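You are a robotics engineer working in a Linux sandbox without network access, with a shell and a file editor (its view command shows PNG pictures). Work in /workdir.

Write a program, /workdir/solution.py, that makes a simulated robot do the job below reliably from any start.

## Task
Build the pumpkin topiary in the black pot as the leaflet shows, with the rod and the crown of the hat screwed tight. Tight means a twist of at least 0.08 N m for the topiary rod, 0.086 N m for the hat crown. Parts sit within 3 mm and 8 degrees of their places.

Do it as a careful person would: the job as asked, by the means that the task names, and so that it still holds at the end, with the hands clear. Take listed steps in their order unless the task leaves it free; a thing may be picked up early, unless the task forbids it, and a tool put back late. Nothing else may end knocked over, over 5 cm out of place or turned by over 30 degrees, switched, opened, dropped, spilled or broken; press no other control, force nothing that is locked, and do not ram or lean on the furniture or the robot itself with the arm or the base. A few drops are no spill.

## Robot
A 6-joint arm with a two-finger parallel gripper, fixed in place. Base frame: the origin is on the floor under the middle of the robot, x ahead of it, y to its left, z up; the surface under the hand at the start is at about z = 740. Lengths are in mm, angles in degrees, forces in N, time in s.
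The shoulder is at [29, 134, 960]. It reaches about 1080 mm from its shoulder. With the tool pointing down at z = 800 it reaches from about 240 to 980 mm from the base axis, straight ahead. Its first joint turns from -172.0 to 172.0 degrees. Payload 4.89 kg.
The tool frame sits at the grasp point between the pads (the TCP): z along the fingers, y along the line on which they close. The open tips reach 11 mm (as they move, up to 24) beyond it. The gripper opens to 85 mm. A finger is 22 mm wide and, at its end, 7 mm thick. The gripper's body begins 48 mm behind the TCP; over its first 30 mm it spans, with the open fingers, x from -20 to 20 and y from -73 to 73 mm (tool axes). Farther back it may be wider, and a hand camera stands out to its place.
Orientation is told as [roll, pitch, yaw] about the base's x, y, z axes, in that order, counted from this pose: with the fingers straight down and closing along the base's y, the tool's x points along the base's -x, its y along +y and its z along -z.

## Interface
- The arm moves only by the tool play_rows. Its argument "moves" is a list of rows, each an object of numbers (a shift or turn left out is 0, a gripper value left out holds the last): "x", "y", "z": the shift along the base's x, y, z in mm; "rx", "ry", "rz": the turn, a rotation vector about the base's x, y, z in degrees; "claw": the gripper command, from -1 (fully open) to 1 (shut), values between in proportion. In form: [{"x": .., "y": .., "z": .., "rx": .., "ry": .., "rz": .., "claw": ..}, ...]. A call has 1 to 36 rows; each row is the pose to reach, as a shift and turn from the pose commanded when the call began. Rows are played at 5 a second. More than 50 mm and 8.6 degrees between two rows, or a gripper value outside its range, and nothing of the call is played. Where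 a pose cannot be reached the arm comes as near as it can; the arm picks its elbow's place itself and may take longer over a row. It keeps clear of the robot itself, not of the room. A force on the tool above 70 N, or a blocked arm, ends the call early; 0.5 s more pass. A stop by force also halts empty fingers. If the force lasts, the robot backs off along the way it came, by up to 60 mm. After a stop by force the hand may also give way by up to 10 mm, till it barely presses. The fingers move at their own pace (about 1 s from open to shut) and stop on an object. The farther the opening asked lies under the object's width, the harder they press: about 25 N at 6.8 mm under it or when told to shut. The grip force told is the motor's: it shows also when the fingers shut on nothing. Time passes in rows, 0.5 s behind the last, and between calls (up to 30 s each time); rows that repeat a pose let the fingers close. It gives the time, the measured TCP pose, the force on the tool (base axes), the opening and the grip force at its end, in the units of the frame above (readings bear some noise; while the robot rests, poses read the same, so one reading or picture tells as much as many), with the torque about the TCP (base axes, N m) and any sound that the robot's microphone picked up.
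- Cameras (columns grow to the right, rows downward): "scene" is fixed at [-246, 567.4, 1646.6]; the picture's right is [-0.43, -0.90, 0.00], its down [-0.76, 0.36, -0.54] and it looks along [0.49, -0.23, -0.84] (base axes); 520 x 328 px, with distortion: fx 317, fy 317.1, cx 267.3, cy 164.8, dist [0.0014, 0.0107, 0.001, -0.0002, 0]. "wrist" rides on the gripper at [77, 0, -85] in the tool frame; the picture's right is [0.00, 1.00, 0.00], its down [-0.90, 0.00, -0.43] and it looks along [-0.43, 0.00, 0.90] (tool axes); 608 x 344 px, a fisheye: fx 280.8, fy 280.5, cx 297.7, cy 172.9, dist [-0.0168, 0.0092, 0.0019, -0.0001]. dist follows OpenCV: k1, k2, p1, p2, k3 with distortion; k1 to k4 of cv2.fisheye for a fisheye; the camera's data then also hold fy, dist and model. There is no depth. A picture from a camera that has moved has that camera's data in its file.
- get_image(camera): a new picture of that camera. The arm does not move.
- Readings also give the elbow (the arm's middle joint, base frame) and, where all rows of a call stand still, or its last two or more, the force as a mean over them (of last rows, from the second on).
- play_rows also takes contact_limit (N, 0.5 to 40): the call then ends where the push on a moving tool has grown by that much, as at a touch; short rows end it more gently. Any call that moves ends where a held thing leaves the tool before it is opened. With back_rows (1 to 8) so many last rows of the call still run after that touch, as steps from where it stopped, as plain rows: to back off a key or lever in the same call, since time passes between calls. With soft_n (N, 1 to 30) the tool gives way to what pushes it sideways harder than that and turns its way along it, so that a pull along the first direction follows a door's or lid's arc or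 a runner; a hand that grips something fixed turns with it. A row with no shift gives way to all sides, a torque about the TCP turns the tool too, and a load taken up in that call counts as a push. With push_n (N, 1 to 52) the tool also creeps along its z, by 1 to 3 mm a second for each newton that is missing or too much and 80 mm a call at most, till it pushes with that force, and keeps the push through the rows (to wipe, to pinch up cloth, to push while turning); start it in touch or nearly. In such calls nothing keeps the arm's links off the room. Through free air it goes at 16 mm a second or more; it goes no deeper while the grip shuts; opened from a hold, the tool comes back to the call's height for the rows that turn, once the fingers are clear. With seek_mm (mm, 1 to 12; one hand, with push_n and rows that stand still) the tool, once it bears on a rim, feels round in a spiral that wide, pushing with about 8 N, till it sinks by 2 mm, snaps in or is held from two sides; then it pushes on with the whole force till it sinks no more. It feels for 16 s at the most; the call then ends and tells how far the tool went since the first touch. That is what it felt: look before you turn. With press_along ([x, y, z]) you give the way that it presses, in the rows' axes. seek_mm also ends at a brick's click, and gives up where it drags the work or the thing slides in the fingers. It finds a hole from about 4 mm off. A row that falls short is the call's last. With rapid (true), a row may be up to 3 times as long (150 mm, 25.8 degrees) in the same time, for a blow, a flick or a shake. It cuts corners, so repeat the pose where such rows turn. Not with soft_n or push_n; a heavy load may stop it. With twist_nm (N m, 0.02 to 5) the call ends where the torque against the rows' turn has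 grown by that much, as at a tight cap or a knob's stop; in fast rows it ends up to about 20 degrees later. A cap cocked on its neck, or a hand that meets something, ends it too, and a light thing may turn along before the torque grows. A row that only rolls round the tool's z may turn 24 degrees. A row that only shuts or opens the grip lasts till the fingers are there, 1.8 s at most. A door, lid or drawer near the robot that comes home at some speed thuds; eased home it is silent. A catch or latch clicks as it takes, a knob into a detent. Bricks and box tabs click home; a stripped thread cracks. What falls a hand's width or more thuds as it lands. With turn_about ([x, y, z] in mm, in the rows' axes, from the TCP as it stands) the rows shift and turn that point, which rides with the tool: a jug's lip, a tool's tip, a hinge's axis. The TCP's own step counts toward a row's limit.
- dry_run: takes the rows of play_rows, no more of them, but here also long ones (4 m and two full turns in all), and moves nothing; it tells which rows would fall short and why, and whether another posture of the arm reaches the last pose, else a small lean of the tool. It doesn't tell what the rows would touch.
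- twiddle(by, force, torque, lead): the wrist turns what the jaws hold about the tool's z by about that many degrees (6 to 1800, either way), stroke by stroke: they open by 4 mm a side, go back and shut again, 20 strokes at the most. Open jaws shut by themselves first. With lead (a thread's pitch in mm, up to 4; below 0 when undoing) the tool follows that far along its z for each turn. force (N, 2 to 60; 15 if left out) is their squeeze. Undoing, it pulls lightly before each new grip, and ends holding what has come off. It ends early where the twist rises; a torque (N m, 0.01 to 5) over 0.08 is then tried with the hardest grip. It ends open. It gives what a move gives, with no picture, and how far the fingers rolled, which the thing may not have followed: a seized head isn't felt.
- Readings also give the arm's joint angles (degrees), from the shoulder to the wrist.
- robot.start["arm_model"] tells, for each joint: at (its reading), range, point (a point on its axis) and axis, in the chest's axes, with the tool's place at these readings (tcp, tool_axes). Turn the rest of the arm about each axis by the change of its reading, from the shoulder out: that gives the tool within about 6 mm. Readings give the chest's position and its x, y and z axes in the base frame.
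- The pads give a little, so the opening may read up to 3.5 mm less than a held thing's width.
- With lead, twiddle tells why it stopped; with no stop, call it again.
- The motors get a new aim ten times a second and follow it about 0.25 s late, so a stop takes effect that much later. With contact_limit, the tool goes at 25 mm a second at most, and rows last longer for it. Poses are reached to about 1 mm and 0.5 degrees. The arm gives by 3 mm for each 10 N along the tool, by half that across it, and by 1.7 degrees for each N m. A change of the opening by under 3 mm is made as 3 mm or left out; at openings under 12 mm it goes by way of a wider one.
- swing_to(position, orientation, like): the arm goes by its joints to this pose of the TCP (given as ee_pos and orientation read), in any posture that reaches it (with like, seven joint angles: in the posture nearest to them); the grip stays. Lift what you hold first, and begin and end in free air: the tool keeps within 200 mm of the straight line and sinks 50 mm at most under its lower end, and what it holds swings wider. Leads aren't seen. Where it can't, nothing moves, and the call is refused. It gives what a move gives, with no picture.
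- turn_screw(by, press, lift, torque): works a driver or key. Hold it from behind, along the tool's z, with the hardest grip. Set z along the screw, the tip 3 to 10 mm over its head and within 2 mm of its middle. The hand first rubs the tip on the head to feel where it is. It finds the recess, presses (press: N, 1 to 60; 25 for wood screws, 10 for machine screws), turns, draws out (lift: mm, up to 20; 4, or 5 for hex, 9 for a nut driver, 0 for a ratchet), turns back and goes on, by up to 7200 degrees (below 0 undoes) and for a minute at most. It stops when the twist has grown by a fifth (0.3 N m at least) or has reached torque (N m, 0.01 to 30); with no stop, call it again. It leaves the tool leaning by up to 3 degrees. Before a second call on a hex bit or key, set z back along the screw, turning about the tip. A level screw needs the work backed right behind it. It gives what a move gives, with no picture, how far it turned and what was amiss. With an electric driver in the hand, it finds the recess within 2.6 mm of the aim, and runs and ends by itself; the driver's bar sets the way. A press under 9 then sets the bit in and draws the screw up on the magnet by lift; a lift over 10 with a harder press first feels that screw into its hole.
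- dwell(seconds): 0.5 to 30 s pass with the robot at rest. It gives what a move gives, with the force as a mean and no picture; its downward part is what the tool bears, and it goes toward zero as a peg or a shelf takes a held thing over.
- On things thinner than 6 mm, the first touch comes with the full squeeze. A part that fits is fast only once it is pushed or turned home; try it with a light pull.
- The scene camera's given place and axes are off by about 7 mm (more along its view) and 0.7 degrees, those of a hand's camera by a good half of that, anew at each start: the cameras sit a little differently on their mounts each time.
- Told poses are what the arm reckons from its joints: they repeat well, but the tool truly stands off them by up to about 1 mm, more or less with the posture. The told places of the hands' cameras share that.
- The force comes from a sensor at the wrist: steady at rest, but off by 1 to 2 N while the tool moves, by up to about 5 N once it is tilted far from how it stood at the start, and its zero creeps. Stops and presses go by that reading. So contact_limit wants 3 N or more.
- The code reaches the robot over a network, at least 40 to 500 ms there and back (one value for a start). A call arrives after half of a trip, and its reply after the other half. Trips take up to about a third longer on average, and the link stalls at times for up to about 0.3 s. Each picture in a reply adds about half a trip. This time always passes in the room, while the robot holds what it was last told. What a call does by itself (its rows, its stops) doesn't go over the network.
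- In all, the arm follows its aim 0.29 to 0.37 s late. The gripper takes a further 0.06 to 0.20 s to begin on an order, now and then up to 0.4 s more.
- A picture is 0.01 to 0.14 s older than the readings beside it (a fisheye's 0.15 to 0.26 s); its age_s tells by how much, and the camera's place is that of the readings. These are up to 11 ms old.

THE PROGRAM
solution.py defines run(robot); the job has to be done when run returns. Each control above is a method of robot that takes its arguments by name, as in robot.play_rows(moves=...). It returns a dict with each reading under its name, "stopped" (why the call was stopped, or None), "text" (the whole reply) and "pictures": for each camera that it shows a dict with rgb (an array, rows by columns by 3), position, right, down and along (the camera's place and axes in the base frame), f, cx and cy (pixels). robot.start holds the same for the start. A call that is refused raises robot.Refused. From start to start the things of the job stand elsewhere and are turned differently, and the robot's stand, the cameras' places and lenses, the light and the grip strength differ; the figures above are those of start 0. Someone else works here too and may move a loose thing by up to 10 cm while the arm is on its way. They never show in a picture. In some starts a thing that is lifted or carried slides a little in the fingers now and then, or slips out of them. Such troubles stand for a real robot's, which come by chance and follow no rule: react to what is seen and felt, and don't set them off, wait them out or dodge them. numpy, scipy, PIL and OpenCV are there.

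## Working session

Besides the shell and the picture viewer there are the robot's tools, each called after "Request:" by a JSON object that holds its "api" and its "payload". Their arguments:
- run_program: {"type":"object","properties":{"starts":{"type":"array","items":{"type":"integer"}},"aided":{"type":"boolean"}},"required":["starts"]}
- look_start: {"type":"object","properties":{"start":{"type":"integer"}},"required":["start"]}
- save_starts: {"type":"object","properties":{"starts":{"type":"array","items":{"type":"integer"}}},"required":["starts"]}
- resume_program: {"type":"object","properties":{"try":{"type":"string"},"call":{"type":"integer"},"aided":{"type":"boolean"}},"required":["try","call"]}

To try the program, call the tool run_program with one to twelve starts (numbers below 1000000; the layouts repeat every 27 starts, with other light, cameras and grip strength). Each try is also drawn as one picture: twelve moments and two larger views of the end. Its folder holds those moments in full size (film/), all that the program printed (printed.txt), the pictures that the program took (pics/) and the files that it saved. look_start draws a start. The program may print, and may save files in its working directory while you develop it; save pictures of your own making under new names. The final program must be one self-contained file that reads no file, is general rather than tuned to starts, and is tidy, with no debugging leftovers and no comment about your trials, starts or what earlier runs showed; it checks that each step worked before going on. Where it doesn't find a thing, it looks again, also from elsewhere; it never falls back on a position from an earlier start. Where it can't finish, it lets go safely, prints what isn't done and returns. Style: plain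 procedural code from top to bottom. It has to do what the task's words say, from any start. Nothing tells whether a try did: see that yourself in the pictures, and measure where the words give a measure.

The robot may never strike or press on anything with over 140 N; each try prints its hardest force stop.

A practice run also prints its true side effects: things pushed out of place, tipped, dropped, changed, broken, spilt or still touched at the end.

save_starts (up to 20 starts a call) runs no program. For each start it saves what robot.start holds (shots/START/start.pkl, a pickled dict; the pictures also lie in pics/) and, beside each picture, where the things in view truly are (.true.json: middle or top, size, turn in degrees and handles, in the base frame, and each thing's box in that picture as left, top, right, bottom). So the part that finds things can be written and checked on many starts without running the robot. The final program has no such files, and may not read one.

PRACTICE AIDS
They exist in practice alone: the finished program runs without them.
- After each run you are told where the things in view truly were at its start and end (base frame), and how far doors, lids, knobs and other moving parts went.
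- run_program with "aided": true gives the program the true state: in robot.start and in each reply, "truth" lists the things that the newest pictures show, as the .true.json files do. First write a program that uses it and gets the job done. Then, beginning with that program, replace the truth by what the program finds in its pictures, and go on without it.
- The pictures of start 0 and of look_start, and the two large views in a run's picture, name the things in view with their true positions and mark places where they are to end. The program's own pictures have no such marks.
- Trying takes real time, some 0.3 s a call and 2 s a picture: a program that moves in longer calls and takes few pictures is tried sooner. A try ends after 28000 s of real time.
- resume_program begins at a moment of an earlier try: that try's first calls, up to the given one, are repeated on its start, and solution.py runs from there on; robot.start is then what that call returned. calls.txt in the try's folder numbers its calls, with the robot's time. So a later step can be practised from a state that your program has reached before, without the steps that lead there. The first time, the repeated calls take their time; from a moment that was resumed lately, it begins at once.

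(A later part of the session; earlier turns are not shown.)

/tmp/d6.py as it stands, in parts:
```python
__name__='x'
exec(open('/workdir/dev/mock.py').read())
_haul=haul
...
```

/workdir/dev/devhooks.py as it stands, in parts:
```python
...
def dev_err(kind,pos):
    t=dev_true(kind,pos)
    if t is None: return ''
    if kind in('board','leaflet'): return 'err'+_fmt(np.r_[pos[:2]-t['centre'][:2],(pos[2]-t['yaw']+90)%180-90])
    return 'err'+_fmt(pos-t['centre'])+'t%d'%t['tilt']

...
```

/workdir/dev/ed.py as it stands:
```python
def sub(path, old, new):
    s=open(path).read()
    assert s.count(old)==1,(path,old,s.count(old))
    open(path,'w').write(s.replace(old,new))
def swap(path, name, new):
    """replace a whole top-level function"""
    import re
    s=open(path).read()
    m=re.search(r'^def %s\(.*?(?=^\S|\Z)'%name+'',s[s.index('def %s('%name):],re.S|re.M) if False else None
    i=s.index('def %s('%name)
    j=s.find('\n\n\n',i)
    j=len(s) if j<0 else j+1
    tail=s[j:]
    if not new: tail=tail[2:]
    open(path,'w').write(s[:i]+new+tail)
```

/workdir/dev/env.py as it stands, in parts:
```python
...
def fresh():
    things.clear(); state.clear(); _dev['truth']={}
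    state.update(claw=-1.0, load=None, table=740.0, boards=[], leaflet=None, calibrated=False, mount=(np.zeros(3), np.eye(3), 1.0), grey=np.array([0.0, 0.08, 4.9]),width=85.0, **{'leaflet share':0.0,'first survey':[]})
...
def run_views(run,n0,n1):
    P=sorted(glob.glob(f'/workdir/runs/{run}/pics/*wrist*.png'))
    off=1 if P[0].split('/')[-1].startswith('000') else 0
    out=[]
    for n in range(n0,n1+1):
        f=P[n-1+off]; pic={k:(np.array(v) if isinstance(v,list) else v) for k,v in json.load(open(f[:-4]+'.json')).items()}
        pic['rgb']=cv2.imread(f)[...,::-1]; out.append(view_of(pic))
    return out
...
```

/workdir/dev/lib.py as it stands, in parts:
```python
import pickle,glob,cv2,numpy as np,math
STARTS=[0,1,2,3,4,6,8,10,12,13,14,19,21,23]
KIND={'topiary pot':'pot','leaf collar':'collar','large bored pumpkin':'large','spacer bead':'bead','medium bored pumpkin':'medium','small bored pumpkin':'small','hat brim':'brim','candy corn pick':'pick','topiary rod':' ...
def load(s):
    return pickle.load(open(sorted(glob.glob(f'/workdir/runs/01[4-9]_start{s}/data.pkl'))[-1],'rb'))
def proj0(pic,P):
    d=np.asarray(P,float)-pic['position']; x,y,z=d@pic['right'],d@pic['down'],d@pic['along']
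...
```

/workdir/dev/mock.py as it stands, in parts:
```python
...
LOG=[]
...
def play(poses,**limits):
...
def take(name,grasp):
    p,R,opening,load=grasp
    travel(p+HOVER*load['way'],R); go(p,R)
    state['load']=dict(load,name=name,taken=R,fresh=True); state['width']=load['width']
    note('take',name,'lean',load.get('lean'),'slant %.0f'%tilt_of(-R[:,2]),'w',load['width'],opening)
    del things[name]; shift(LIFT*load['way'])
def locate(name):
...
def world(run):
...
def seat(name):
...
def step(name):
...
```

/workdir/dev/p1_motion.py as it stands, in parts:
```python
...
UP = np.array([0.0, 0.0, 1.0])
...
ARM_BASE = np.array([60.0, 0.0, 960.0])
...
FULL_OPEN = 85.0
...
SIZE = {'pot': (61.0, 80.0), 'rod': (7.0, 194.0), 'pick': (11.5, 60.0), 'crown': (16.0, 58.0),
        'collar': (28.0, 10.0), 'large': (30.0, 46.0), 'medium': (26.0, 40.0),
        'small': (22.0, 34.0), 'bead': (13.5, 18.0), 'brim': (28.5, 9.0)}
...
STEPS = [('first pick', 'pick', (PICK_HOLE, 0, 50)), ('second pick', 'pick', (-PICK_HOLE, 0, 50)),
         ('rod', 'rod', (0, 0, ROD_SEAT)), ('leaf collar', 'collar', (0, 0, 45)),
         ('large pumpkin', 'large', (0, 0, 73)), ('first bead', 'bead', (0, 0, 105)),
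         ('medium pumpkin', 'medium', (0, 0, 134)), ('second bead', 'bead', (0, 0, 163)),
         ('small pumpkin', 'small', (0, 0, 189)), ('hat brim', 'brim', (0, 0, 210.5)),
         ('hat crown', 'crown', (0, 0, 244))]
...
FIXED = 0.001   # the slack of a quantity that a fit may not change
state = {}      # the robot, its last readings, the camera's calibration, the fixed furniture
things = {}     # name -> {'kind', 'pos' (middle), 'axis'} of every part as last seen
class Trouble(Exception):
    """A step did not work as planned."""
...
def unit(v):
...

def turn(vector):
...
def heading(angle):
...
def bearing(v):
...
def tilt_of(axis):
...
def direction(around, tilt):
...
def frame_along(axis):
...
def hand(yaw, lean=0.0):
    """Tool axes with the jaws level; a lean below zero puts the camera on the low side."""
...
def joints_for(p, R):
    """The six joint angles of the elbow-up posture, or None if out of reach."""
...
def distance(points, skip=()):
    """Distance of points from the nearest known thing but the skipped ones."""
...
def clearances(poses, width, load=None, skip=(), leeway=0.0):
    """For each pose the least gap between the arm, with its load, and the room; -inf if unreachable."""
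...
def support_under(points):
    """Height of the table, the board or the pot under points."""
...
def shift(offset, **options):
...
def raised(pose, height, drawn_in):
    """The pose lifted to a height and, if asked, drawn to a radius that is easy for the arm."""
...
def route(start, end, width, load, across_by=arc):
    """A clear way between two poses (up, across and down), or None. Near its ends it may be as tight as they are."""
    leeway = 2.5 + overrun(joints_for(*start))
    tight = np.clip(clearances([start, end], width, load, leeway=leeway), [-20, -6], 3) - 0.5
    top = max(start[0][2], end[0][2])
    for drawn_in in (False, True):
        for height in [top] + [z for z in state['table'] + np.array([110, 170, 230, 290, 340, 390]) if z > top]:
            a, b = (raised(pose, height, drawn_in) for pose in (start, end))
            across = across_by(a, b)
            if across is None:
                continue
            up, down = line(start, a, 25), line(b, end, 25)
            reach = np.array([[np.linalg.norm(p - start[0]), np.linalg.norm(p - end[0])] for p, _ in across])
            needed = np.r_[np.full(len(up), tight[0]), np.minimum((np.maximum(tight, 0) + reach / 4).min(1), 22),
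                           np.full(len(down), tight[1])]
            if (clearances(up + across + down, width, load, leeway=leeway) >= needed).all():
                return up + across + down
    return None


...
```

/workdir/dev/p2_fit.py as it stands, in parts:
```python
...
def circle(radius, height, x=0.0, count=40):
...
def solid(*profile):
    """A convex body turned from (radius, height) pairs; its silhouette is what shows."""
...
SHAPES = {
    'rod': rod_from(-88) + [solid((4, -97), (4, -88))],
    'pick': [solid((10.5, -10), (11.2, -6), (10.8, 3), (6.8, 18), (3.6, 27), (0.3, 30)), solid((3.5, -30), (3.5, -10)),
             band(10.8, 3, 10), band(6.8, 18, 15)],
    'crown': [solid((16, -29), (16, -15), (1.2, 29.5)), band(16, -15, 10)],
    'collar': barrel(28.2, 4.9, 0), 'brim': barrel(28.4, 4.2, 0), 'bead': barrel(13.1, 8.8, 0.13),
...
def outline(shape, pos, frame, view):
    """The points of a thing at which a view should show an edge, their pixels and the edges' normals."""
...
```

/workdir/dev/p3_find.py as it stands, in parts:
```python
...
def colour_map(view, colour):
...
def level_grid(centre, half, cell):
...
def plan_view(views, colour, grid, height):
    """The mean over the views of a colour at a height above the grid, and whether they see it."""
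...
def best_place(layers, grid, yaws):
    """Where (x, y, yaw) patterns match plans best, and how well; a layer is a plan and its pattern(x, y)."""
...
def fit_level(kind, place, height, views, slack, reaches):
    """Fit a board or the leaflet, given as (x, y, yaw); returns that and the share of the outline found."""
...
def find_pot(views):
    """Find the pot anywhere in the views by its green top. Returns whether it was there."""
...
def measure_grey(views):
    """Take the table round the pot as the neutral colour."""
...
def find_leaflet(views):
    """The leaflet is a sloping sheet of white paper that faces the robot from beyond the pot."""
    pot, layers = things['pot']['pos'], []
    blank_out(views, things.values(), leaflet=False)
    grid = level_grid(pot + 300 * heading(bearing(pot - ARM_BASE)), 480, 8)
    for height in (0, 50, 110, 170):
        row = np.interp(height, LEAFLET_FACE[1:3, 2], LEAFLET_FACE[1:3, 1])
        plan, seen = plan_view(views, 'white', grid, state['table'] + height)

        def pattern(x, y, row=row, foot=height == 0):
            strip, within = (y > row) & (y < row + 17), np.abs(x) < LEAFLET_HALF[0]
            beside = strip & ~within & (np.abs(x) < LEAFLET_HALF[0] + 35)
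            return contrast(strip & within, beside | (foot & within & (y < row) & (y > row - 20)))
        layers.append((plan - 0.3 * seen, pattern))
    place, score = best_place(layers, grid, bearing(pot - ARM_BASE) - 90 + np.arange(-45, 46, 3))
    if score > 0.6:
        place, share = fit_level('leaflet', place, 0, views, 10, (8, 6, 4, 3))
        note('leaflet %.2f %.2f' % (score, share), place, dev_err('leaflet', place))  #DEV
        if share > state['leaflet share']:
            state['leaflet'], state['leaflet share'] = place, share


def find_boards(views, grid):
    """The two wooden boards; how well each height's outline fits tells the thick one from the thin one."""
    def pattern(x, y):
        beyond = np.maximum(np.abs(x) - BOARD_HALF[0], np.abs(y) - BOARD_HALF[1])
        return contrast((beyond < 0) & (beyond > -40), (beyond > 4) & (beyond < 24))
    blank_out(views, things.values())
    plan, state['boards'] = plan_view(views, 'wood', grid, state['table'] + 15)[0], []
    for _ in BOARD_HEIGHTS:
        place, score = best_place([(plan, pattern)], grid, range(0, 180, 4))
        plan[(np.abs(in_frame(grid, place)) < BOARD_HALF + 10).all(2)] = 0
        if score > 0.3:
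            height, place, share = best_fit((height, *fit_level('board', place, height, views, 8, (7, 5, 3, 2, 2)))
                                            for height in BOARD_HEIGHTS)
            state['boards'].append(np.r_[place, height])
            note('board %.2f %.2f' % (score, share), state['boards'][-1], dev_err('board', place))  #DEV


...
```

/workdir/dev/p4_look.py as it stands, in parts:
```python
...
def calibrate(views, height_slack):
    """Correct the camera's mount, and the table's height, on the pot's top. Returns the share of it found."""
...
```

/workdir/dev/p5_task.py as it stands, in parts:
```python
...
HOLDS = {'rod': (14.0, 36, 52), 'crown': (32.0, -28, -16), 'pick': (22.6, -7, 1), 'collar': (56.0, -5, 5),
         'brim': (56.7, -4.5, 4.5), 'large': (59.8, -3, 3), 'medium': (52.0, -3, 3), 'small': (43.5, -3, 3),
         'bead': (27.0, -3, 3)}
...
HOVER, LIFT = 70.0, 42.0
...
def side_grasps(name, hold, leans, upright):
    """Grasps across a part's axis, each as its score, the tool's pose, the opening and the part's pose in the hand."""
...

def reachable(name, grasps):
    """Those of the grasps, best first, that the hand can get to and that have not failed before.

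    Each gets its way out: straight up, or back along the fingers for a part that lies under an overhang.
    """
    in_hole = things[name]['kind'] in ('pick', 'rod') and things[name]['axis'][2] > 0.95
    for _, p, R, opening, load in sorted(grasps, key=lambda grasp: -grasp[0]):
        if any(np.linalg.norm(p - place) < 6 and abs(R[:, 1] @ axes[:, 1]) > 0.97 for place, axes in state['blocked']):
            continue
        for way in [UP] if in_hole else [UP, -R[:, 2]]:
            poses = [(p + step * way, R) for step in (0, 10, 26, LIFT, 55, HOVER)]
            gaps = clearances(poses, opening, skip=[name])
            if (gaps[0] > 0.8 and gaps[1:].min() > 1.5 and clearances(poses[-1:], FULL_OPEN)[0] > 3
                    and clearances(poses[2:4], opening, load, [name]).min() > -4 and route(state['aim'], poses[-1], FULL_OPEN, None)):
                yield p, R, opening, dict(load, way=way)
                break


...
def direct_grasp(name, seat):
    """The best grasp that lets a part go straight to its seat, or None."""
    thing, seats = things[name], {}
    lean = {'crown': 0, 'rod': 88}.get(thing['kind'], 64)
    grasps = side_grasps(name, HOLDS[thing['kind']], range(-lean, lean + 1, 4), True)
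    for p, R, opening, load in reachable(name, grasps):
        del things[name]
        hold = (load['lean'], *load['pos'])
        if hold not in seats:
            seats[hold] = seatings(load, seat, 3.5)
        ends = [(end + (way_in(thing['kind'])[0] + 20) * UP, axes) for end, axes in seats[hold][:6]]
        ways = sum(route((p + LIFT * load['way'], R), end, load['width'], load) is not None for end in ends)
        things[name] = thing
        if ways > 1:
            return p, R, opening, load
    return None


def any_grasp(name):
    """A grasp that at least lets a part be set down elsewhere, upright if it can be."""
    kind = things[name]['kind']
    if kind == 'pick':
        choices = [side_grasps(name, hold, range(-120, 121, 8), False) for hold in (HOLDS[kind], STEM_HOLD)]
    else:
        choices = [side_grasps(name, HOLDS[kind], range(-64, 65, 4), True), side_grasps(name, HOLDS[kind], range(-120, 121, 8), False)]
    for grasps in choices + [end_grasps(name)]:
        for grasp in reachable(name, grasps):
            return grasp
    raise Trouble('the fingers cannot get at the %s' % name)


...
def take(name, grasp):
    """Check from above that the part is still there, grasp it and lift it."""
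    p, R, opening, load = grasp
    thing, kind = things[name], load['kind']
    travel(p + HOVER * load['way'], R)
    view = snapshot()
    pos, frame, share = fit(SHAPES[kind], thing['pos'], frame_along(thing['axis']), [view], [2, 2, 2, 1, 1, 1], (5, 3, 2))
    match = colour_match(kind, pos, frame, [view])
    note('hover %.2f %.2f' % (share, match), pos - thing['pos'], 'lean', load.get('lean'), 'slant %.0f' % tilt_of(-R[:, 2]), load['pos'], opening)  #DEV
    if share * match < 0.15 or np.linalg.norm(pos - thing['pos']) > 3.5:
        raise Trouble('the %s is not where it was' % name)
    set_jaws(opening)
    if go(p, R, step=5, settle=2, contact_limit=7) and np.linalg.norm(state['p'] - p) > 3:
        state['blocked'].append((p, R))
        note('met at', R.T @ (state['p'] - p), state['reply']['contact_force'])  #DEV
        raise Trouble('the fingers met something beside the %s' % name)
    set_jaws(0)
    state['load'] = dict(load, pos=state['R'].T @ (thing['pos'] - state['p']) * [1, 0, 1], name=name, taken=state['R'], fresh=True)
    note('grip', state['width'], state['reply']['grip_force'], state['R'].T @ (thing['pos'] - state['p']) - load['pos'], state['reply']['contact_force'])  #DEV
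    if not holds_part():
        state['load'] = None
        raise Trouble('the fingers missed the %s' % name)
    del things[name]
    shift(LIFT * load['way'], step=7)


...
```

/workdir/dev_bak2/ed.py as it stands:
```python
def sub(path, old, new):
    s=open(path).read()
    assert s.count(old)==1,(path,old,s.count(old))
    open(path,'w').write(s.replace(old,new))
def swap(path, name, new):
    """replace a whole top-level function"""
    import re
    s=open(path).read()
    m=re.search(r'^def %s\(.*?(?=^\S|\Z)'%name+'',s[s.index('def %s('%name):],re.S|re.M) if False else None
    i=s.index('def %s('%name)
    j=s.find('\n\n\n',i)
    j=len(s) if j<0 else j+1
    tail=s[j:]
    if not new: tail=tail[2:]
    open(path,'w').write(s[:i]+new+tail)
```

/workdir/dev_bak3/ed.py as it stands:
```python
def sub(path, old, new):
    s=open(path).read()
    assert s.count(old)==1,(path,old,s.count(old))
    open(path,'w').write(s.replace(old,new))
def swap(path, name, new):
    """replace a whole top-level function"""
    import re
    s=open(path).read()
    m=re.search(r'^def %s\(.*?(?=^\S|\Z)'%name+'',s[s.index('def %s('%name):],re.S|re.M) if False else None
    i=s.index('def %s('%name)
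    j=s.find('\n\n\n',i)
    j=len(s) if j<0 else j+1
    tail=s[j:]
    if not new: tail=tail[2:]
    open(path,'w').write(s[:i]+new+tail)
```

View /workdir/dev/m1.png

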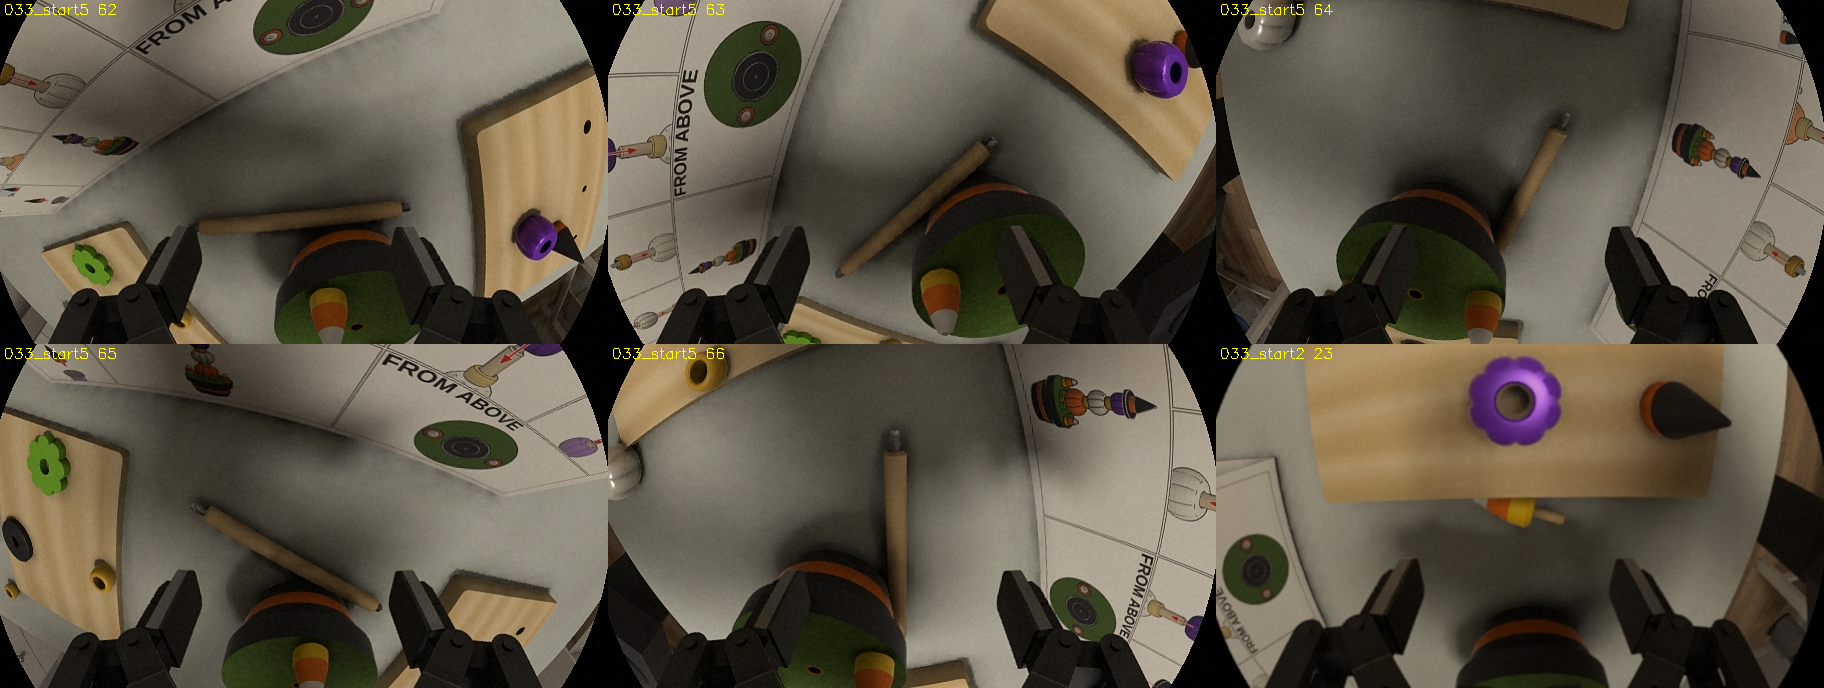

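```bash
cd /workdir && cat > /tmp/e.py <<'E'
import sys; sys.path.insert(0,'/workdir/dev')
from ed import *
P='/workdir/dev/p5_task.py'
swap(P,'reachable','''def way_out(name, p, R, load):
    """The shift that lifts a grasped part clear: straight up, or also aside where something overhangs it; or None."""
    if load['kind'] in ('pick', 'rod') and things[name]['axis'][2] > 0.95:
        return LIFT * UP
    options = []
    for lift in [LIFT * UP] + [LIFT * UP + 30 * heading(around) for around in range(0, 360, 45)]:
        path = [p + share * lift for share in (0.15, 0.35, 0.65)] + [p + lift + rise * UP for rise in (0, 20, 40, 70)]
        options.append((clearances([(point, R) for point in path], load['width'], load, [name]).min(), lift))
        if options[0][0] > 3:
            break
    gap, lift = max(options, key=lambda option: option[0])
    return lift if gap > -2.5 else None


def reachable(name, grasps):
    """Those of the grasps, best first, that have not failed before, each with the hand's ways in and out."""
    for _, p, R, opening, load in sorted(grasps, key=lambda grasp: -grasp[0]):
        if any(np.linalg.norm(p - place) < 6 and abs(R[:, 1] @ axes[:, 1]) > 0.97 for place, axes in state['blocked']):
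            continue
        for back in (UP, -R[:, 2]):
            poses = [(p + step * back, R) for step in (0, 10, 25, 40, 55, HOVER)]
            gaps = clearances(poses, opening, skip=[name])
            if gaps[0] > 0.8 and gaps[1:].min() > 1.5 and clearances(poses[-1:], FULL_OPEN)[0] > 3:
                lift = way_out(name, p, R, load)
                if lift is not None and route(state['aim'], poses[-1], FULL_OPEN, None):
                    yield p, R, opening, dict(load, back=back, lift=lift)
                    break
''')
sub(P,"route((p + LIFT * load['way'], R)","route((p + load['lift'], R)")
sub(P,"travel(p + HOVER * load['way'], R)","travel(p + HOVER * load['back'], R)")
sub(P,"shift(LIFT * load['way'], step=7)","shift(load['lift'], step=7)")
sub('/workdir/dev/mock.py',"load['way'],R)","load['back'],R)")
sub('/workdir/dev/mock.py',"shift(LIFT*load['way'])","shift(load['lift'])")
E
python3 /tmp/e.py; sed -i "s/load\['way'\]/load['lift']/" /tmp/d6.py; cat > dev/fallen.py <<'E'
"""planner completeness for fallen parts: fallen.py seed count names..."""
__name__='x'
exec(open('/workdir/dev/mock.py').read())
def travel(p,R):
    poses=route(state['aim'],(p,R),state['width'],state['load'])
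    if poses is None: raise Trouble('no clear way for the arm')
    play(poses)
runs=sorted({r.split('_')[1]:r for r in sorted(os.path.basename(os.path.dirname(f)) for f in glob.glob('/workdir/runs/03*/world.pkl')+glob.glob('/workdir/runs/022*/world.pkl'))}.values())
def fall(seed,name):
    rng=np.random.default_rng(seed); run=runs[rng.integers(len(runs))]; world(run)
    for n,kind,_ in STEPS:
        if n==name: break
        seat(n)
    things.pop(name,None); pot=things['pot']['pos']; az=bearing(pot-ARM_BASE)
    r,L=SIZE[kind]
    while True:
        xy=pot+rng.uniform(-120,200)*heading(az)+rng.normal(0,170)*heading(az+90)
        a=rng.uniform(0,360); floor=np.r_[xy[:2],support_under(xy)]
        if floor[2]>800: continue
        if kind=='pick': ax=direction(a,104); pos=floor+(8.8+2.4)*UP
        elif kind=='crown': ax,pos=(direction(a,102),floor+13*UP) if rng.random()<0.8 else (UP,floor+29*UP)
        elif kind=='rod': ax=heading(a); pos=floor+7*UP
        elif L>r and rng.random()<0.6: ax=heading(a); pos=floor+(r-1)*UP
        else: ax=UP; pos=floor+L/2*UP
        pts=np.vstack([s[0] for s in SHAPES[kind]]+([np.linspace(solid((7,-88))[0],solid((7,80))[0],12).reshape(-1,3)] if kind=='rod' else []))@frame_along(ax).T+pos
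        pts=pts[pts[:,2]>floor[2]+3]
        if distance(pts).min()>-1 and (support_under(pos+circle(8,0,count=6))==floor[2]).all(): break
    things[name]={'kind':kind,'pos':pos,'axis':ax}
    return run,pos-pot,az,ax
if len(sys.argv)>3:
  for name in sys.argv[3:]:
    ok=0; takes=[]; t0=time.time()
    for seed in range(int(sys.argv[1]),int(sys.argv[1])+int(sys.argv[2])):
        run,off,az,ax=fall(seed,name); LOG.clear()
        try: step(name); ok+=1; takes.append(sum(l.startswith('take') for l in LOG))
        except Trouble as e: print(name,seed,run,'ahead %.0f left %.0f z %.0f dir %.0f t%.0f'%(off@heading(az),off@heading(az+90),off[2]+40,(bearing(ax)-az+180)%360-180,tilt_of(ax)),e,[l[:44] for l in LOG],flush=True)
    print(name,ok,takes,'%.0fs'%(time.time()-t0),flush=True)
E
(timeout 550 python3 dev/fallen.py 0 12 rod > /tmp/f1.txt 2>&1 &  timeout 550 python3 dev/fallen.py 0 14 'second pick' 'large pumpkin' > /tmp/f2.txt 2>&1; wait); cat /tmp/f1.txt /tmp/f2.txt
```

```text
rod 0 033_start21 ahead 113 left -120 z 7 dir -76 t90 too few topiary views ['take rod lean 76 slant 14 w 14.00 28.00']
rod 2 033_start20 ahead -24 left -70 z 7 dir -14 t90 the fingers cannot get at the rod []
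rod 4 033_start0 ahead 74 left -1 z 7 dir -126 t90 the fingers cannot get at the rod []
rod 10 033_start2 ahead 149 left 81 z 7 dir -65 t90 too few topiary views ['take rod lean 76 slant 14 w 14.00 28.00']
rod 8 [2, 1, 1, 1, 2, 2, 1, 1] 47s
second pick 2 033_start20 ahead -24 left -70 z 11 dir -14 t104 the fingers cannot get at the second pick []
second pick 13 [2, 2, 1, 1, 2, 2, 2, 2, 1, 2, 2, 2, 2] 43s
large pumpkin 14 [1, 1, 1, 1, 1, 1, 1, 1, 1, 1, 1, 1, 1, 1] 48s
```

```bash
cd /workdir && cat > /tmp/e.py <<'E'
import sys; sys.path.insert(0,'/workdir/dev')
from ed import *
P='/workdir/dev/p5_task.py'
sub(P,"""    else:
        choices = [side_grasps(name, HOLDS[kind], range(-64""","""    elif kind == 'rod':
        leans = [*range(-120, -59, 6), *range(60, 121, 6)]
        choices = [side_grasps(name, (HOLDS[kind][0], at - 8, at + 8), leans, False) for at in (0, 40, -40, 72, -76)]
    else:
        choices = [side_grasps(name, HOLDS[kind], range(-64""")
E
python3 /tmp/e.py; cat > /tmp/d10.py <<'E'
import sys; sys.argv=sys.argv[:1]
exec(open('/workdir/dev/fallen.py').read())
for seed in (0,10):
    fall(seed,'rod')
    try: step('rod')
    except Trouble as e: print(e)
    p,R=state['aim']; print(p-things['pot']['pos'],joints_for(p,R),clearances([(p+h*UP,R) for h in (0,10,30,60)],85,leeway=2.5))
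E
python3 /tmp/d10.py
```

```text
too few topiary views
[ -8.13  20.13 208.41] [ 59.55  45.46  62.16  39.87 140.29 -17.47] [34.81 34.84  -inf  -inf]
too few topiary views
[  0.76  21.69 214.77] [ 51.4   55.46  42.19  24.9  125.35 -10.19] [34.81 35.4   -inf  -inf]
```

```bash
cd /workdir && cat > /tmp/e.py <<'E'
import sys; sys.path.insert(0,'/workdir/dev')
from ed import *
P='/workdir/dev/p1_motion.py'
swap(P,'raised','''def raised(pose, height, drawn_in, righted):
    """The pose lifted to a height and, if asked, eased for the arm: drawn to a middle radius, or pointed down."""
    p = np.r_[pose[0][:2], height]
    if drawn_in:
        spoke = (p - ARM_BASE) * [1, 1, 0]
        p += unit(spoke) * np.clip(np.linalg.norm(spoke), 560, 700) - spoke
    return p, hand(bearing(pose[1][:, 1]) - 90) if righted else pose[1]
''')
sub(P,"    for drawn_in in (False, True):\n","    for righted, drawn_in in itertools.product((False, True), repeat=2):\n")
sub(P,"raised(pose, height, drawn_in) for","raised(pose, height, drawn_in, righted) for")
E
python3 /tmp/e.py; (timeout 570 python3 dev/fallen.py 0 50 rod 'hat crown' > /tmp/f1.txt 2>&1 &  timeout 570 python3 dev/fallen.py 0 25 'first bead' 'leaf collar' 'hat brim' 'small pumpkin' 'medium pumpkin' > /tmp/f2.txt 2>&1; wait); cat /tmp/f1.txt /tmp/f2.txt | cut -c1-260
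```

```text
rod 47 022_start10 ahead 121 left -323 z 7 dir -21 t90 the fingers cannot get at the rod []
rod 49 [1, 2, 2, 1, 2, 1, 1, 2, 2, 1, 1, 1, 1, 2, 1, 1, 1, 1, 1, 1, 1, 2, 1, 1, 1, 1, 1, 1, 1, 1, 1, 1, 2, 1, 2, 1, 1, 2, 1, 1, 1, 2, 2, 1, 2, 1, 1, 2, 2] 220s
hat crown 1 030_start14 ahead 184 left 56 z 13 dir -68 t102 no place to put down the hat crown ['take hat crown lean -80 slant 22 w 32.00 46.', 'take hat crown lean -64 slant 38 w 32.00 46.']
hat crown 2 033_start20 ahead -24 left -70 z 13 dir -14 t102 the fingers cannot get at the hat crown []
hat crown 3 033_start20 ahead -44 left 71 z 13 dir 163 t102 the fingers cannot get at the hat crown []
hat crown 4 033_start0 ahead 44 left 283 z 25 dir -25 t102 no place to put down the hat crown ['take hat crown lean -64 slant 38 w 32.00 46.']
hat crown 8 033_start0 ahead 5 left -163 z 13 dir 80 t102 no place to put down the hat crown ['take hat crown lean -96 slant 6 w 32.00 46.0', 'take hat crown lean -64 slant 38 w 32.00 46.']
hat crown 9 030_start14 ahead -28 left -282 z 39 dir -130 t102 no place to put down the hat crown ['take hat crown lean -64 slant 38 w 32.00 46.']
hat crown 10 033_start2 ahead -77 left 143 z 13 dir -106 t102 no place to put down the hat crown ['take hat crown lean -64 slant 38 w 32.00 46.']
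hat crown 11 022_start4 ahead 40 left 208 z 25 dir -46 t102 no place to put down the hat crown ['take hat crown lean -112 slant 10 w 32.00 46', 'take hat crown lean -64 slant 38 w 32.00 46.']
hat crown 13 033_start5 ahead 154 left 163 z 13 dir 46 t102 no place to put down the hat crown ['take hat crown lean -88 slant 14 w 32.00 46.', 'take hat crown lean -64 slant 38 w 32.00 46.']
hat crown 14 022_start4 ahead -4 left -267 z 39 dir -106 t102 no place to put down the hat crown ['take hat crown lean -64 slant 38 w 32.00 46.']
hat crown 15 033_start5 ahead 141 left -243 z 13 dir -32 t102 no place to put down the hat crown ['take hat crown lean -64 slant 38 w 32.00 46.']
hat crown 16 030_start17 ahead 18 left 177 z 25 dir 64 t102 no place to put down the hat crown ['take hat crown lean -64 slant 38 w 32.00 46.']
hat crown 17 033_start2 ahead -68 left -92 z 13 dir 83 t102 no place to put down the hat crown ['take hat crown lean -112 slant 10 w 32.00 46', 'take hat crown lean -64 slant 38 w 32.00 46.']
hat crown 18 033_start21 ahead 60 left -61 z 13 dir 155 t102 no place to put down the hat crown ['take hat crown lean 112 slant 15 w 32.00 46.', 'take hat crown lean -64 slant 38 w 32.00 46.']
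hat crown 19 030_start18 ahead 176 left 71 z 13 dir -32 t102 no place to put down the hat crown ['take hat crown lean -64 slant 38 w 32.00 46.']
hat crown 20 033_start21 ahead 28 left 237 z 25 dir 136 t102 no place to put down the hat crown ['take hat crown lean -64 slant 38 w 32.00 46.']
hat crown 22 033_start2 ahead -56 left -221 z 39 dir -174 t102 no place to put down the hat crown ['take hat crown lean -64 slant 38 w 32.00 46.']
hat crown 23 022_start1 ahead 85 left -10 z 13 dir -20 t102 no place to put down the hat crown ['take hat crown lean -64 slant 38 w 32.00 46.']
hat crown 25 030_start16 ahead -120 left -90 z 13 dir 82 t102 no place to put down the hat crown ['take hat crown lean -112 slant 10 w 32.00 46', 'take hat crown lean -64 slant 38 w 32.00 46.']
hat crown 29 033_start5 ahead -79 left -38 z 13 dir 93 t102 no place to put down the hat crown ['take hat crown lean -120 slant 21 w 32.00 46', 'take hat crown lean -64 slant 38 w 32.00 46.']
hat crown 30 022_start4 ahead 17 left -165 z 13 dir 157 t102 no place to put down the hat crown ['take hat crown lean None slant 0 w 56.73 66.', 'take hat crown lean -64 slant 38 w 32.00 46.']
hat crown 31 030_start17 ahead -98 left 103 z 13 dir 109 t102 no place to put down the hat crown ['take hat crown lean -64 slant 38 w 32.00 46.']
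hat crown 33 033_start21 ahead -55 left 46 z 13 dir 35 t102 the fingers cannot get at the hat crown []
hat crown 34 022_start10 ahead 159 left 438 z 13 dir 176 t102 no place to put down the hat crown ['take hat crown lean -64 slant 38 w 32.00 46.']
hat crown 35 022_start10 ahead 27 left 196 z 25 dir -78 t102 no place to put down the hat crown ['take hat crown lean -112 slant 10 w 32.00 46', 'take hat crown lean -64 slant 38 w 32.00 46.']
hat crown 37 022_start6 ahead 92 left -223 z 13 dir -152 t102 no place to put down the hat crown ['take hat crown lean -64 slant 38 w 32.00 46.']
hat crown 40 030_start17 ahead 102 left -129 z 13 dir -40 t102 no place to put down the hat crown ['take hat crown lean -64 slant 38 w 32.00 46.']
hat crown 42 022_start10 ahead 20 left 128 z 13 dir -167 t102 no place to put down the hat crown ['take hat crown lean -88 slant 14 w 32.00 46.', 'take hat crown lean -64 slant 38 w 32.00 46.']
hat crown 43 030_start16 ahead -106 left -100 z 13 dir -108 t102 no place to put down the hat crown ['take hat crown lean -64 slant 38 w 32.00 46.']
hat crown 49 022_start1 ahead 70 left 41 z 13 dir 164 t102 the hat crown offers no good grasp ['take hat crown lean 120 slant 29 w 32.00 46.', 'take hat crown lean 112 slant 10 w 32.00 46.', 'take hat crown lean 112 slant 10 w 32.00 46.']
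hat crown 20 [1, 3, 1, 2, 1, 1, 2, 1, 1, 2, 2, 2, 1, 2, 2, 3, 2, 1, 2, 3] 157s
first bead 13 033_start5 ahead 154 left 163 z 12 dir 46 t90 the fingers cannot get at the first bead []
first bead 24 [1, 2, 1, 1, 1, 2, 1, 1, 1, 1, 2, 1, 1, 1, 1, 1, 1, 1, 1, 1, 1, 1, 1, 1] 103s
leaf collar 25 [1, 2, 1, 1, 1, 2, 1, 1, 1, 1, 1, 1, 1, 1, 1, 1, 1, 1, 1, 1, 1, 1, 1, 1, 1] 263s
hat brim 25 [1, 1, 1, 1, 1, 1, 1, 1, 1, 1, 1, 1, 1, 1, 1, 1, 1, 1, 1, 1, 1, 1, 1, 1, 1] 50s
small pumpkin 25 [1, 1, 1, 1, 1, 1, 1, 1, 1, 1, 1, 1, 1, 2, 1, 1, 1, 1, 1, 1, 1, 1, 1, 1, 1] 64s
```

```bash
cd /workdir && cat /tmp/f2.txt | tail -2 | cut -c1-200; grep -h " leaflet " runs/0{22,30,33}_start*/log.txt | cut -c1-90
```

```text
hat brim 25 [1, 1, 1, 1, 1, 1, 1, 1, 1, 1, 1, 1, 1, 1, 1, 1, 1, 1, 1, 1, 1, 1, 1, 1, 1] 50s
small pumpkin 25 [1, 1, 1, 1, 1, 1, 1, 1, 1, 1, 1, 1, 1, 2, 1, 1, 1, 1, 1, 1, 1, 1, 1, 1, 1] 64s
  40 #11 leaflet 1.93 0.55 [538.0 618.0 -47.6] err[2.0 1.0 0.4]
  40 #11 leaflet 1.87 0.53 [521.8 697.5 -45.9] err[0.8 1.5 0.1]
  42 #11 leaflet 1.53 0.17 [614.1 734.2 -51.4] 
  92 #17 leaflet 1.53 0.17 [663.5 887.1 -16.2] err[29.5 70.1 28.8]
  41 #11 leaflet 1.54 0.10 [639.0 588.8 -52.3] err[-11.0 -71.2 -1.3]
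  92 #18 leaflet 1.61 0.45 [653.2 663.3 -51.4] err[3.2 3.3 -0.4]
  39 #11 leaflet 1.59 0.13 [631.5 645.9 -52.6] err[-35.5 -62.1 0.4]
  89 #18 leaflet 1.45 0.09 [647.1 678.1 -34.4] err[-19.9 -29.9 18.6]
 842 #83 leaflet 1.60 0.54 [670.5 709.7 -52.8] err[3.5 1.7 0.2]
  45 #11 leaflet 1.85 0.61 [533.8 609.5 -45.1] err[0.8 2.5 -0.1]
  43 #11 leaflet 2.06 0.61 [765.6 607.6 -34.6] err[0.6 2.6 0.4]
  38 #11 leaflet 1.74 0.62 [540.5 691.0 -38.5] err[0.5 2.0 0.5]
  43 #11 leaflet 1.80 0.50 [774.8 603.9 -44.7] err[1.8 2.9 0.3]
  39 #11 leaflet 2.38 0.50 [526.8 687.4 -47.7] err[-0.2 0.4 0.3]
  43 #11 leaflet 1.90 0.59 [573.8 667.8 -40.4] err[0.8 0.8 -0.4]
  44 #11 leaflet 2.00 0.51 [615.9 553.5 -49.5] err[1.9 1.5 -0.5]
  37 #11 leaflet 1.78 0.63 [629.0 680.4 -41.3] err[1.0 0.4 -0.3]
  40 #11 leaflet 2.14 0.51 [597.1 571.0 -46.8] err[0.1 1.0 0.2]
  41 #11 leaflet 1.89 0.61 [636.7 675.1 -37.1] err[0.7 1.1 -0.1]
  46 #11 leaflet 1.79 0.53 [587.2 788.8 -45.4] err[2.2 2.8 -0.4]
  40 #11 leaflet 1.94 0.55 [537.7 617.7 -47.6] err[1.7 0.7 0.4]
  41 #11 leaflet 1.58 0.52 [650.4 662.1 -51.3] err[0.4 2.1 -0.3]
  39 #11 leaflet 1.98 0.59 [598.9 629.4 -40.6] err[-0.1 0.4 0.4]
  39 #11 leaflet 2.09 0.63 [658.7 641.8 -49.7] err[0.7 1.8 0.3]
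  45 #11 leaflet 1.79 0.61 [533.7 609.6 -45.1] err[0.7 2.6 -0.1]
  38 #11 leaflet 1.83 0.61 [711.8 597.9 -46.7] err[0.8 0.9 0.3]
```

```bash
cd /workdir && cat > /tmp/d11.py <<'E'
exec(open('/workdir/dev/env.py').read())
for run in sorted(os.path.basename(os.path.dirname(f)) for f in glob.glob('/workdir/runs/02[12]*/world.pkl')):
    fresh(); v=run_views(run,2,11); print(run,end=' ')
    _n=note; note=lambda *a:0
    find_pot(v); measure_grey(v); calibrate(v,FIXED); note=_n
    find_leaflet(v)
E
python3 /tmp/d11.py
```

```text
022_start0    0 #0 leaflet 1.93 0.55 [538.0 618.0 -47.6] 
022_start1    0 #0 leaflet 1.87 0.53 [521.8 697.5 -45.9] 
022_start10    0 #0 leaflet 1.53 0.17 [614.1 734.2 -51.4] 
022_start2    0 #0 leaflet 1.54 0.10 [638.8 588.6 -52.3] 
022_start4    0 #0 leaflet 1.59 0.13 [631.5 645.9 -52.6] 
022_start5    0 #0 leaflet 1.85 0.61 [533.8 609.6 -45.1] 
022_start6    0 #0 leaflet 2.06 0.61 [765.6 607.6 -34.6] 
022_start7    0 #0 leaflet 1.74 0.62 [540.5 691.0 -38.5] 
```

```bash
cd /workdir && cat > /tmp/d11.py <<'E'
exec(open('/workdir/dev/env.py').read())
note=lambda *a:0
rows=[]
for run in ('022_start2','022_start4','022_start10','022_start5'):
    fresh(); v=run_views(run,2,11)
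    find_pot(v); measure_grey(v); calibrate(v,FIXED); find_leaflet(v)
    x,y,yaw=state['leaflet']; ims=[]
    for k in (2,):
        a=np.clip((v[k]['rgb']**(1/2.2)-4)*1.3,0,255).astype(np.uint8)[...,::-1].copy()
        for u,w in outline(SHAPES['leaflet'],np.array([x,y,740]),turn([0,0,yaw]),v[k])[1]: cv2.circle(a,(int(u),int(w)),1,(255,255,0),-1)
        ims+=[a[:240],cv2.cvtColor((colour_map(v[k],'white')*v[k]['free']*255).astype(np.uint8),cv2.COLOR_GRAY2BGR)[:240]]
    pot=things['pot']['pos']; grid = level_grid(pot + 300 * heading(bearing(pot - ARM_BASE)), 480, 8)
    for h in (0,110):
        ims.append(cv2.cvtColor(cv2.resize((plan_view(v,'white',grid,740+h)[0]*255).astype(np.uint8)[::-1],(240,240)),cv2.COLOR_GRAY2BGR))
    rows.append(np.hstack(ims))
cv2.imwrite('/workdir/dev/m1.png',np.vstack(rows))
E
python3 /tmp/d11.py
```

```text
(no output)
```

View /workdir/dev/m1.png

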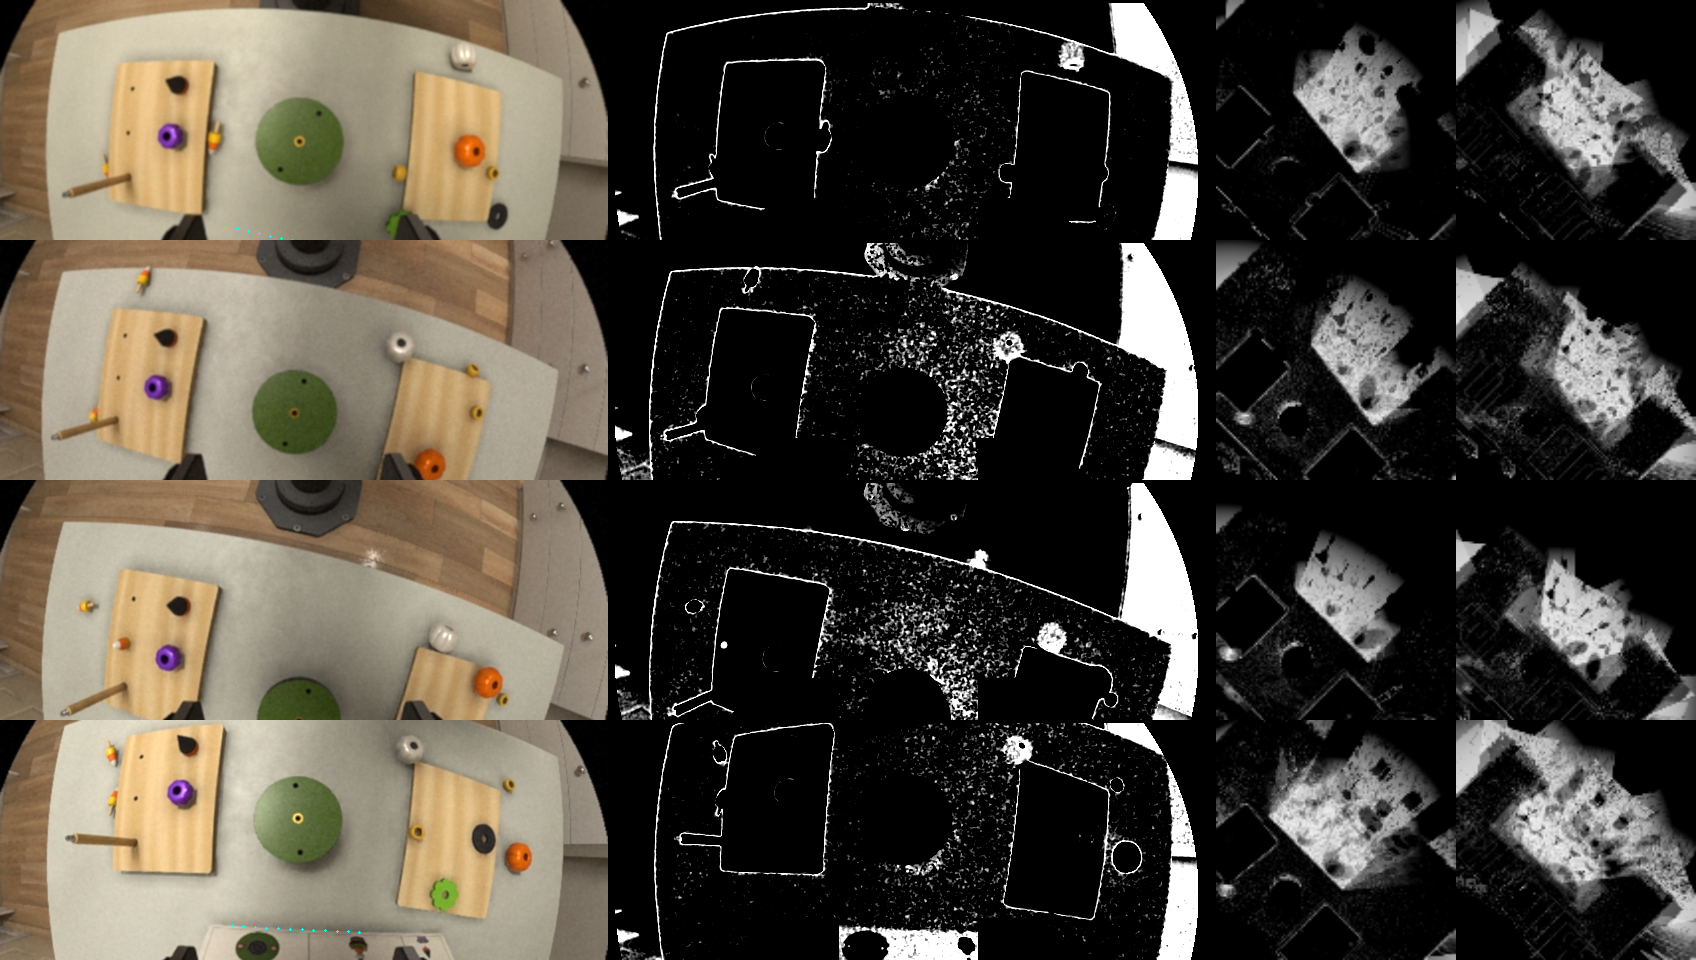

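```bash
cd /workdir && cat > /tmp/e.py <<'E'
import sys; sys.path.insert(0,'/workdir/dev')
from ed import *
P='/workdir/dev/p3_find.py'
s=open(P).read()
i=s.index("    place, score = best_place(layers, grid, bearing(pot - ARM_BASE) - 90"); j=s.index("\n\n\ndef find_boards")
s=s[:i]+'''    for count in (1, 2, 4):
        place, score = best_place(layers[:count], grid, bearing(pot - ARM_BASE) - 90 + np.arange(-45, 46, 3))
        place, share = fit_level('leaflet', place, 0, views, 10, (8, 6, 4, 3))
        note('leaflet %.2f %.2f' % (score, share), place, dev_err('leaflet', place))  #DEV
        if score > 0.3 and share > state['leaflet share']:
            state['leaflet'], state['leaflet share'] = place, share'''+s[j:]
open(P,'w').write(s)
E
python3 /tmp/e.py; cat > /tmp/d11.py <<'E'
exec(open('/workdir/dev/env.py').read())
for run in sorted(os.path.basename(os.path.dirname(f)) for f in glob.glob('/workdir/runs/02[12]*/world.pkl')+glob.glob('/workdir/runs/03[03]*/world.pkl')):
    fresh(); v=run_views(run,2,11); print(run,end=' ')
    note=lambda *a:0
    find_pot(v); measure_grey(v); calibrate(v,FIXED); note=lambda *a: print(a[0][8:],a[1].round(),end=' | ')
    find_leaflet(v); print()
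E
python3 /tmp/d11.py
```

```text
022_start0 0.65 0.55 [538. 618. -48.] | 1.15 0.28 [458. 705. -48.] | 1.93 0.55 [538. 618. -48.] | 
022_start1 0.63 0.53 [522. 697. -46.] | 1.12 0.35 [450. 771. -46.] | 1.87 0.53 [522. 697. -46.] | 
022_start10 0.61 0.66 [638. 818. -45.] | 1.06 0.41 [574. 883. -45.] | 1.53 0.17 [614. 734. -51.] | 
022_start2 0.60 0.52 [650. 662. -51.] | 1.04 0.27 [575. 755. -51.] | 1.54 0.10 [639. 589. -52.] | 
022_start4 0.55 0.57 [667. 708. -53.] | 0.96 0.35 [592. 806. -53.] | 1.59 0.13 [631. 646. -53.] | 
022_start5 0.57 0.61 [534. 610. -45.] | 1.10 0.28 [461. 683. -45.] | 1.85 0.61 [534. 610. -45.] | 
022_start6 0.68 0.61 [766. 608. -35.] | 1.22 0.33 [689. 661. -35.] | 2.06 0.61 [766. 608. -35.] | 
022_start7 0.70 0.62 [541. 691. -38.] | 1.20 0.29 [465. 752. -39.] | 1.74 0.62 [541. 691. -38.] | 
030_start11 0.62 0.50 [775. 604. -45.] | 1.08 0.26 [695. 684. -45.] | 1.80 0.50 [775. 604. -45.] | 
030_start12 0.63 0.50 [527. 687. -48.] | 1.15 0.29 [448. 774. -48.] | 2.38 0.50 [527. 687. -48.] | 
030_start13 0.66 0.59 [574. 668. -40.] | 1.22 0.32 [494. 735. -40.] | 1.89 0.60 [574. 668. -40.] | 
030_start14 0.66 0.51 [616. 554. -49.] | 1.16 0.29 [553. 628. -49.] | 2.00 0.51 [616. 554. -49.] | 
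030_start16 0.67 0.63 [629. 680. -41.] | 1.17 0.32 [553. 747. -41.] | 1.78 0.63 [629. 680. -41.] | 
030_start17 0.66 0.51 [597. 571. -47.] | 1.18 0.28 [519. 655. -47.] | 2.13 0.51 [597. 571. -47.] | 
030_start18 0.65 0.61 [637. 675. -37.] | 1.17 0.33 [557. 736. -37.] | 1.90 0.61 [637. 675. -37.] | 
030_start19 0.66 0.53 [587. 789. -45.] | 1.11 0.53 [587. 789. -45.] | 1.79 0.52 [587. 789. -45.] | 
033_start0 0.65 0.55 [538. 618. -48.] | 1.14 0.28 [458. 705. -48.] | 1.94 0.55 [538. 618. -48.] | 
033_start2 0.60 0.52 [650. 662. -51.] | 1.03 0.26 [575. 756. -51.] | 1.58 0.52 [650. 662. -51.] | 
033_start20 0.67 0.59 [599. 629. -41.] | 1.21 0.28 [508. 708. -41.] | 1.98 0.59 [599. 629. -41.] | 
033_start21 0.70 0.63 [659. 642. -50.] | 1.15 0.41 [599. 713. -50.] | 2.09 0.63 [659. 642. -50.] | 
033_start5 0.56 0.61 [534. 610. -45.] | 1.08 0.27 [461. 683. -45.] | 1.79 0.61 [534. 610. -45.] | 
033_start9 0.64 0.61 [712. 598. -47.] | 1.12 0.61 [712. 598. -47.] | 1.83 0.61 [712. 598. -47.] | 
```

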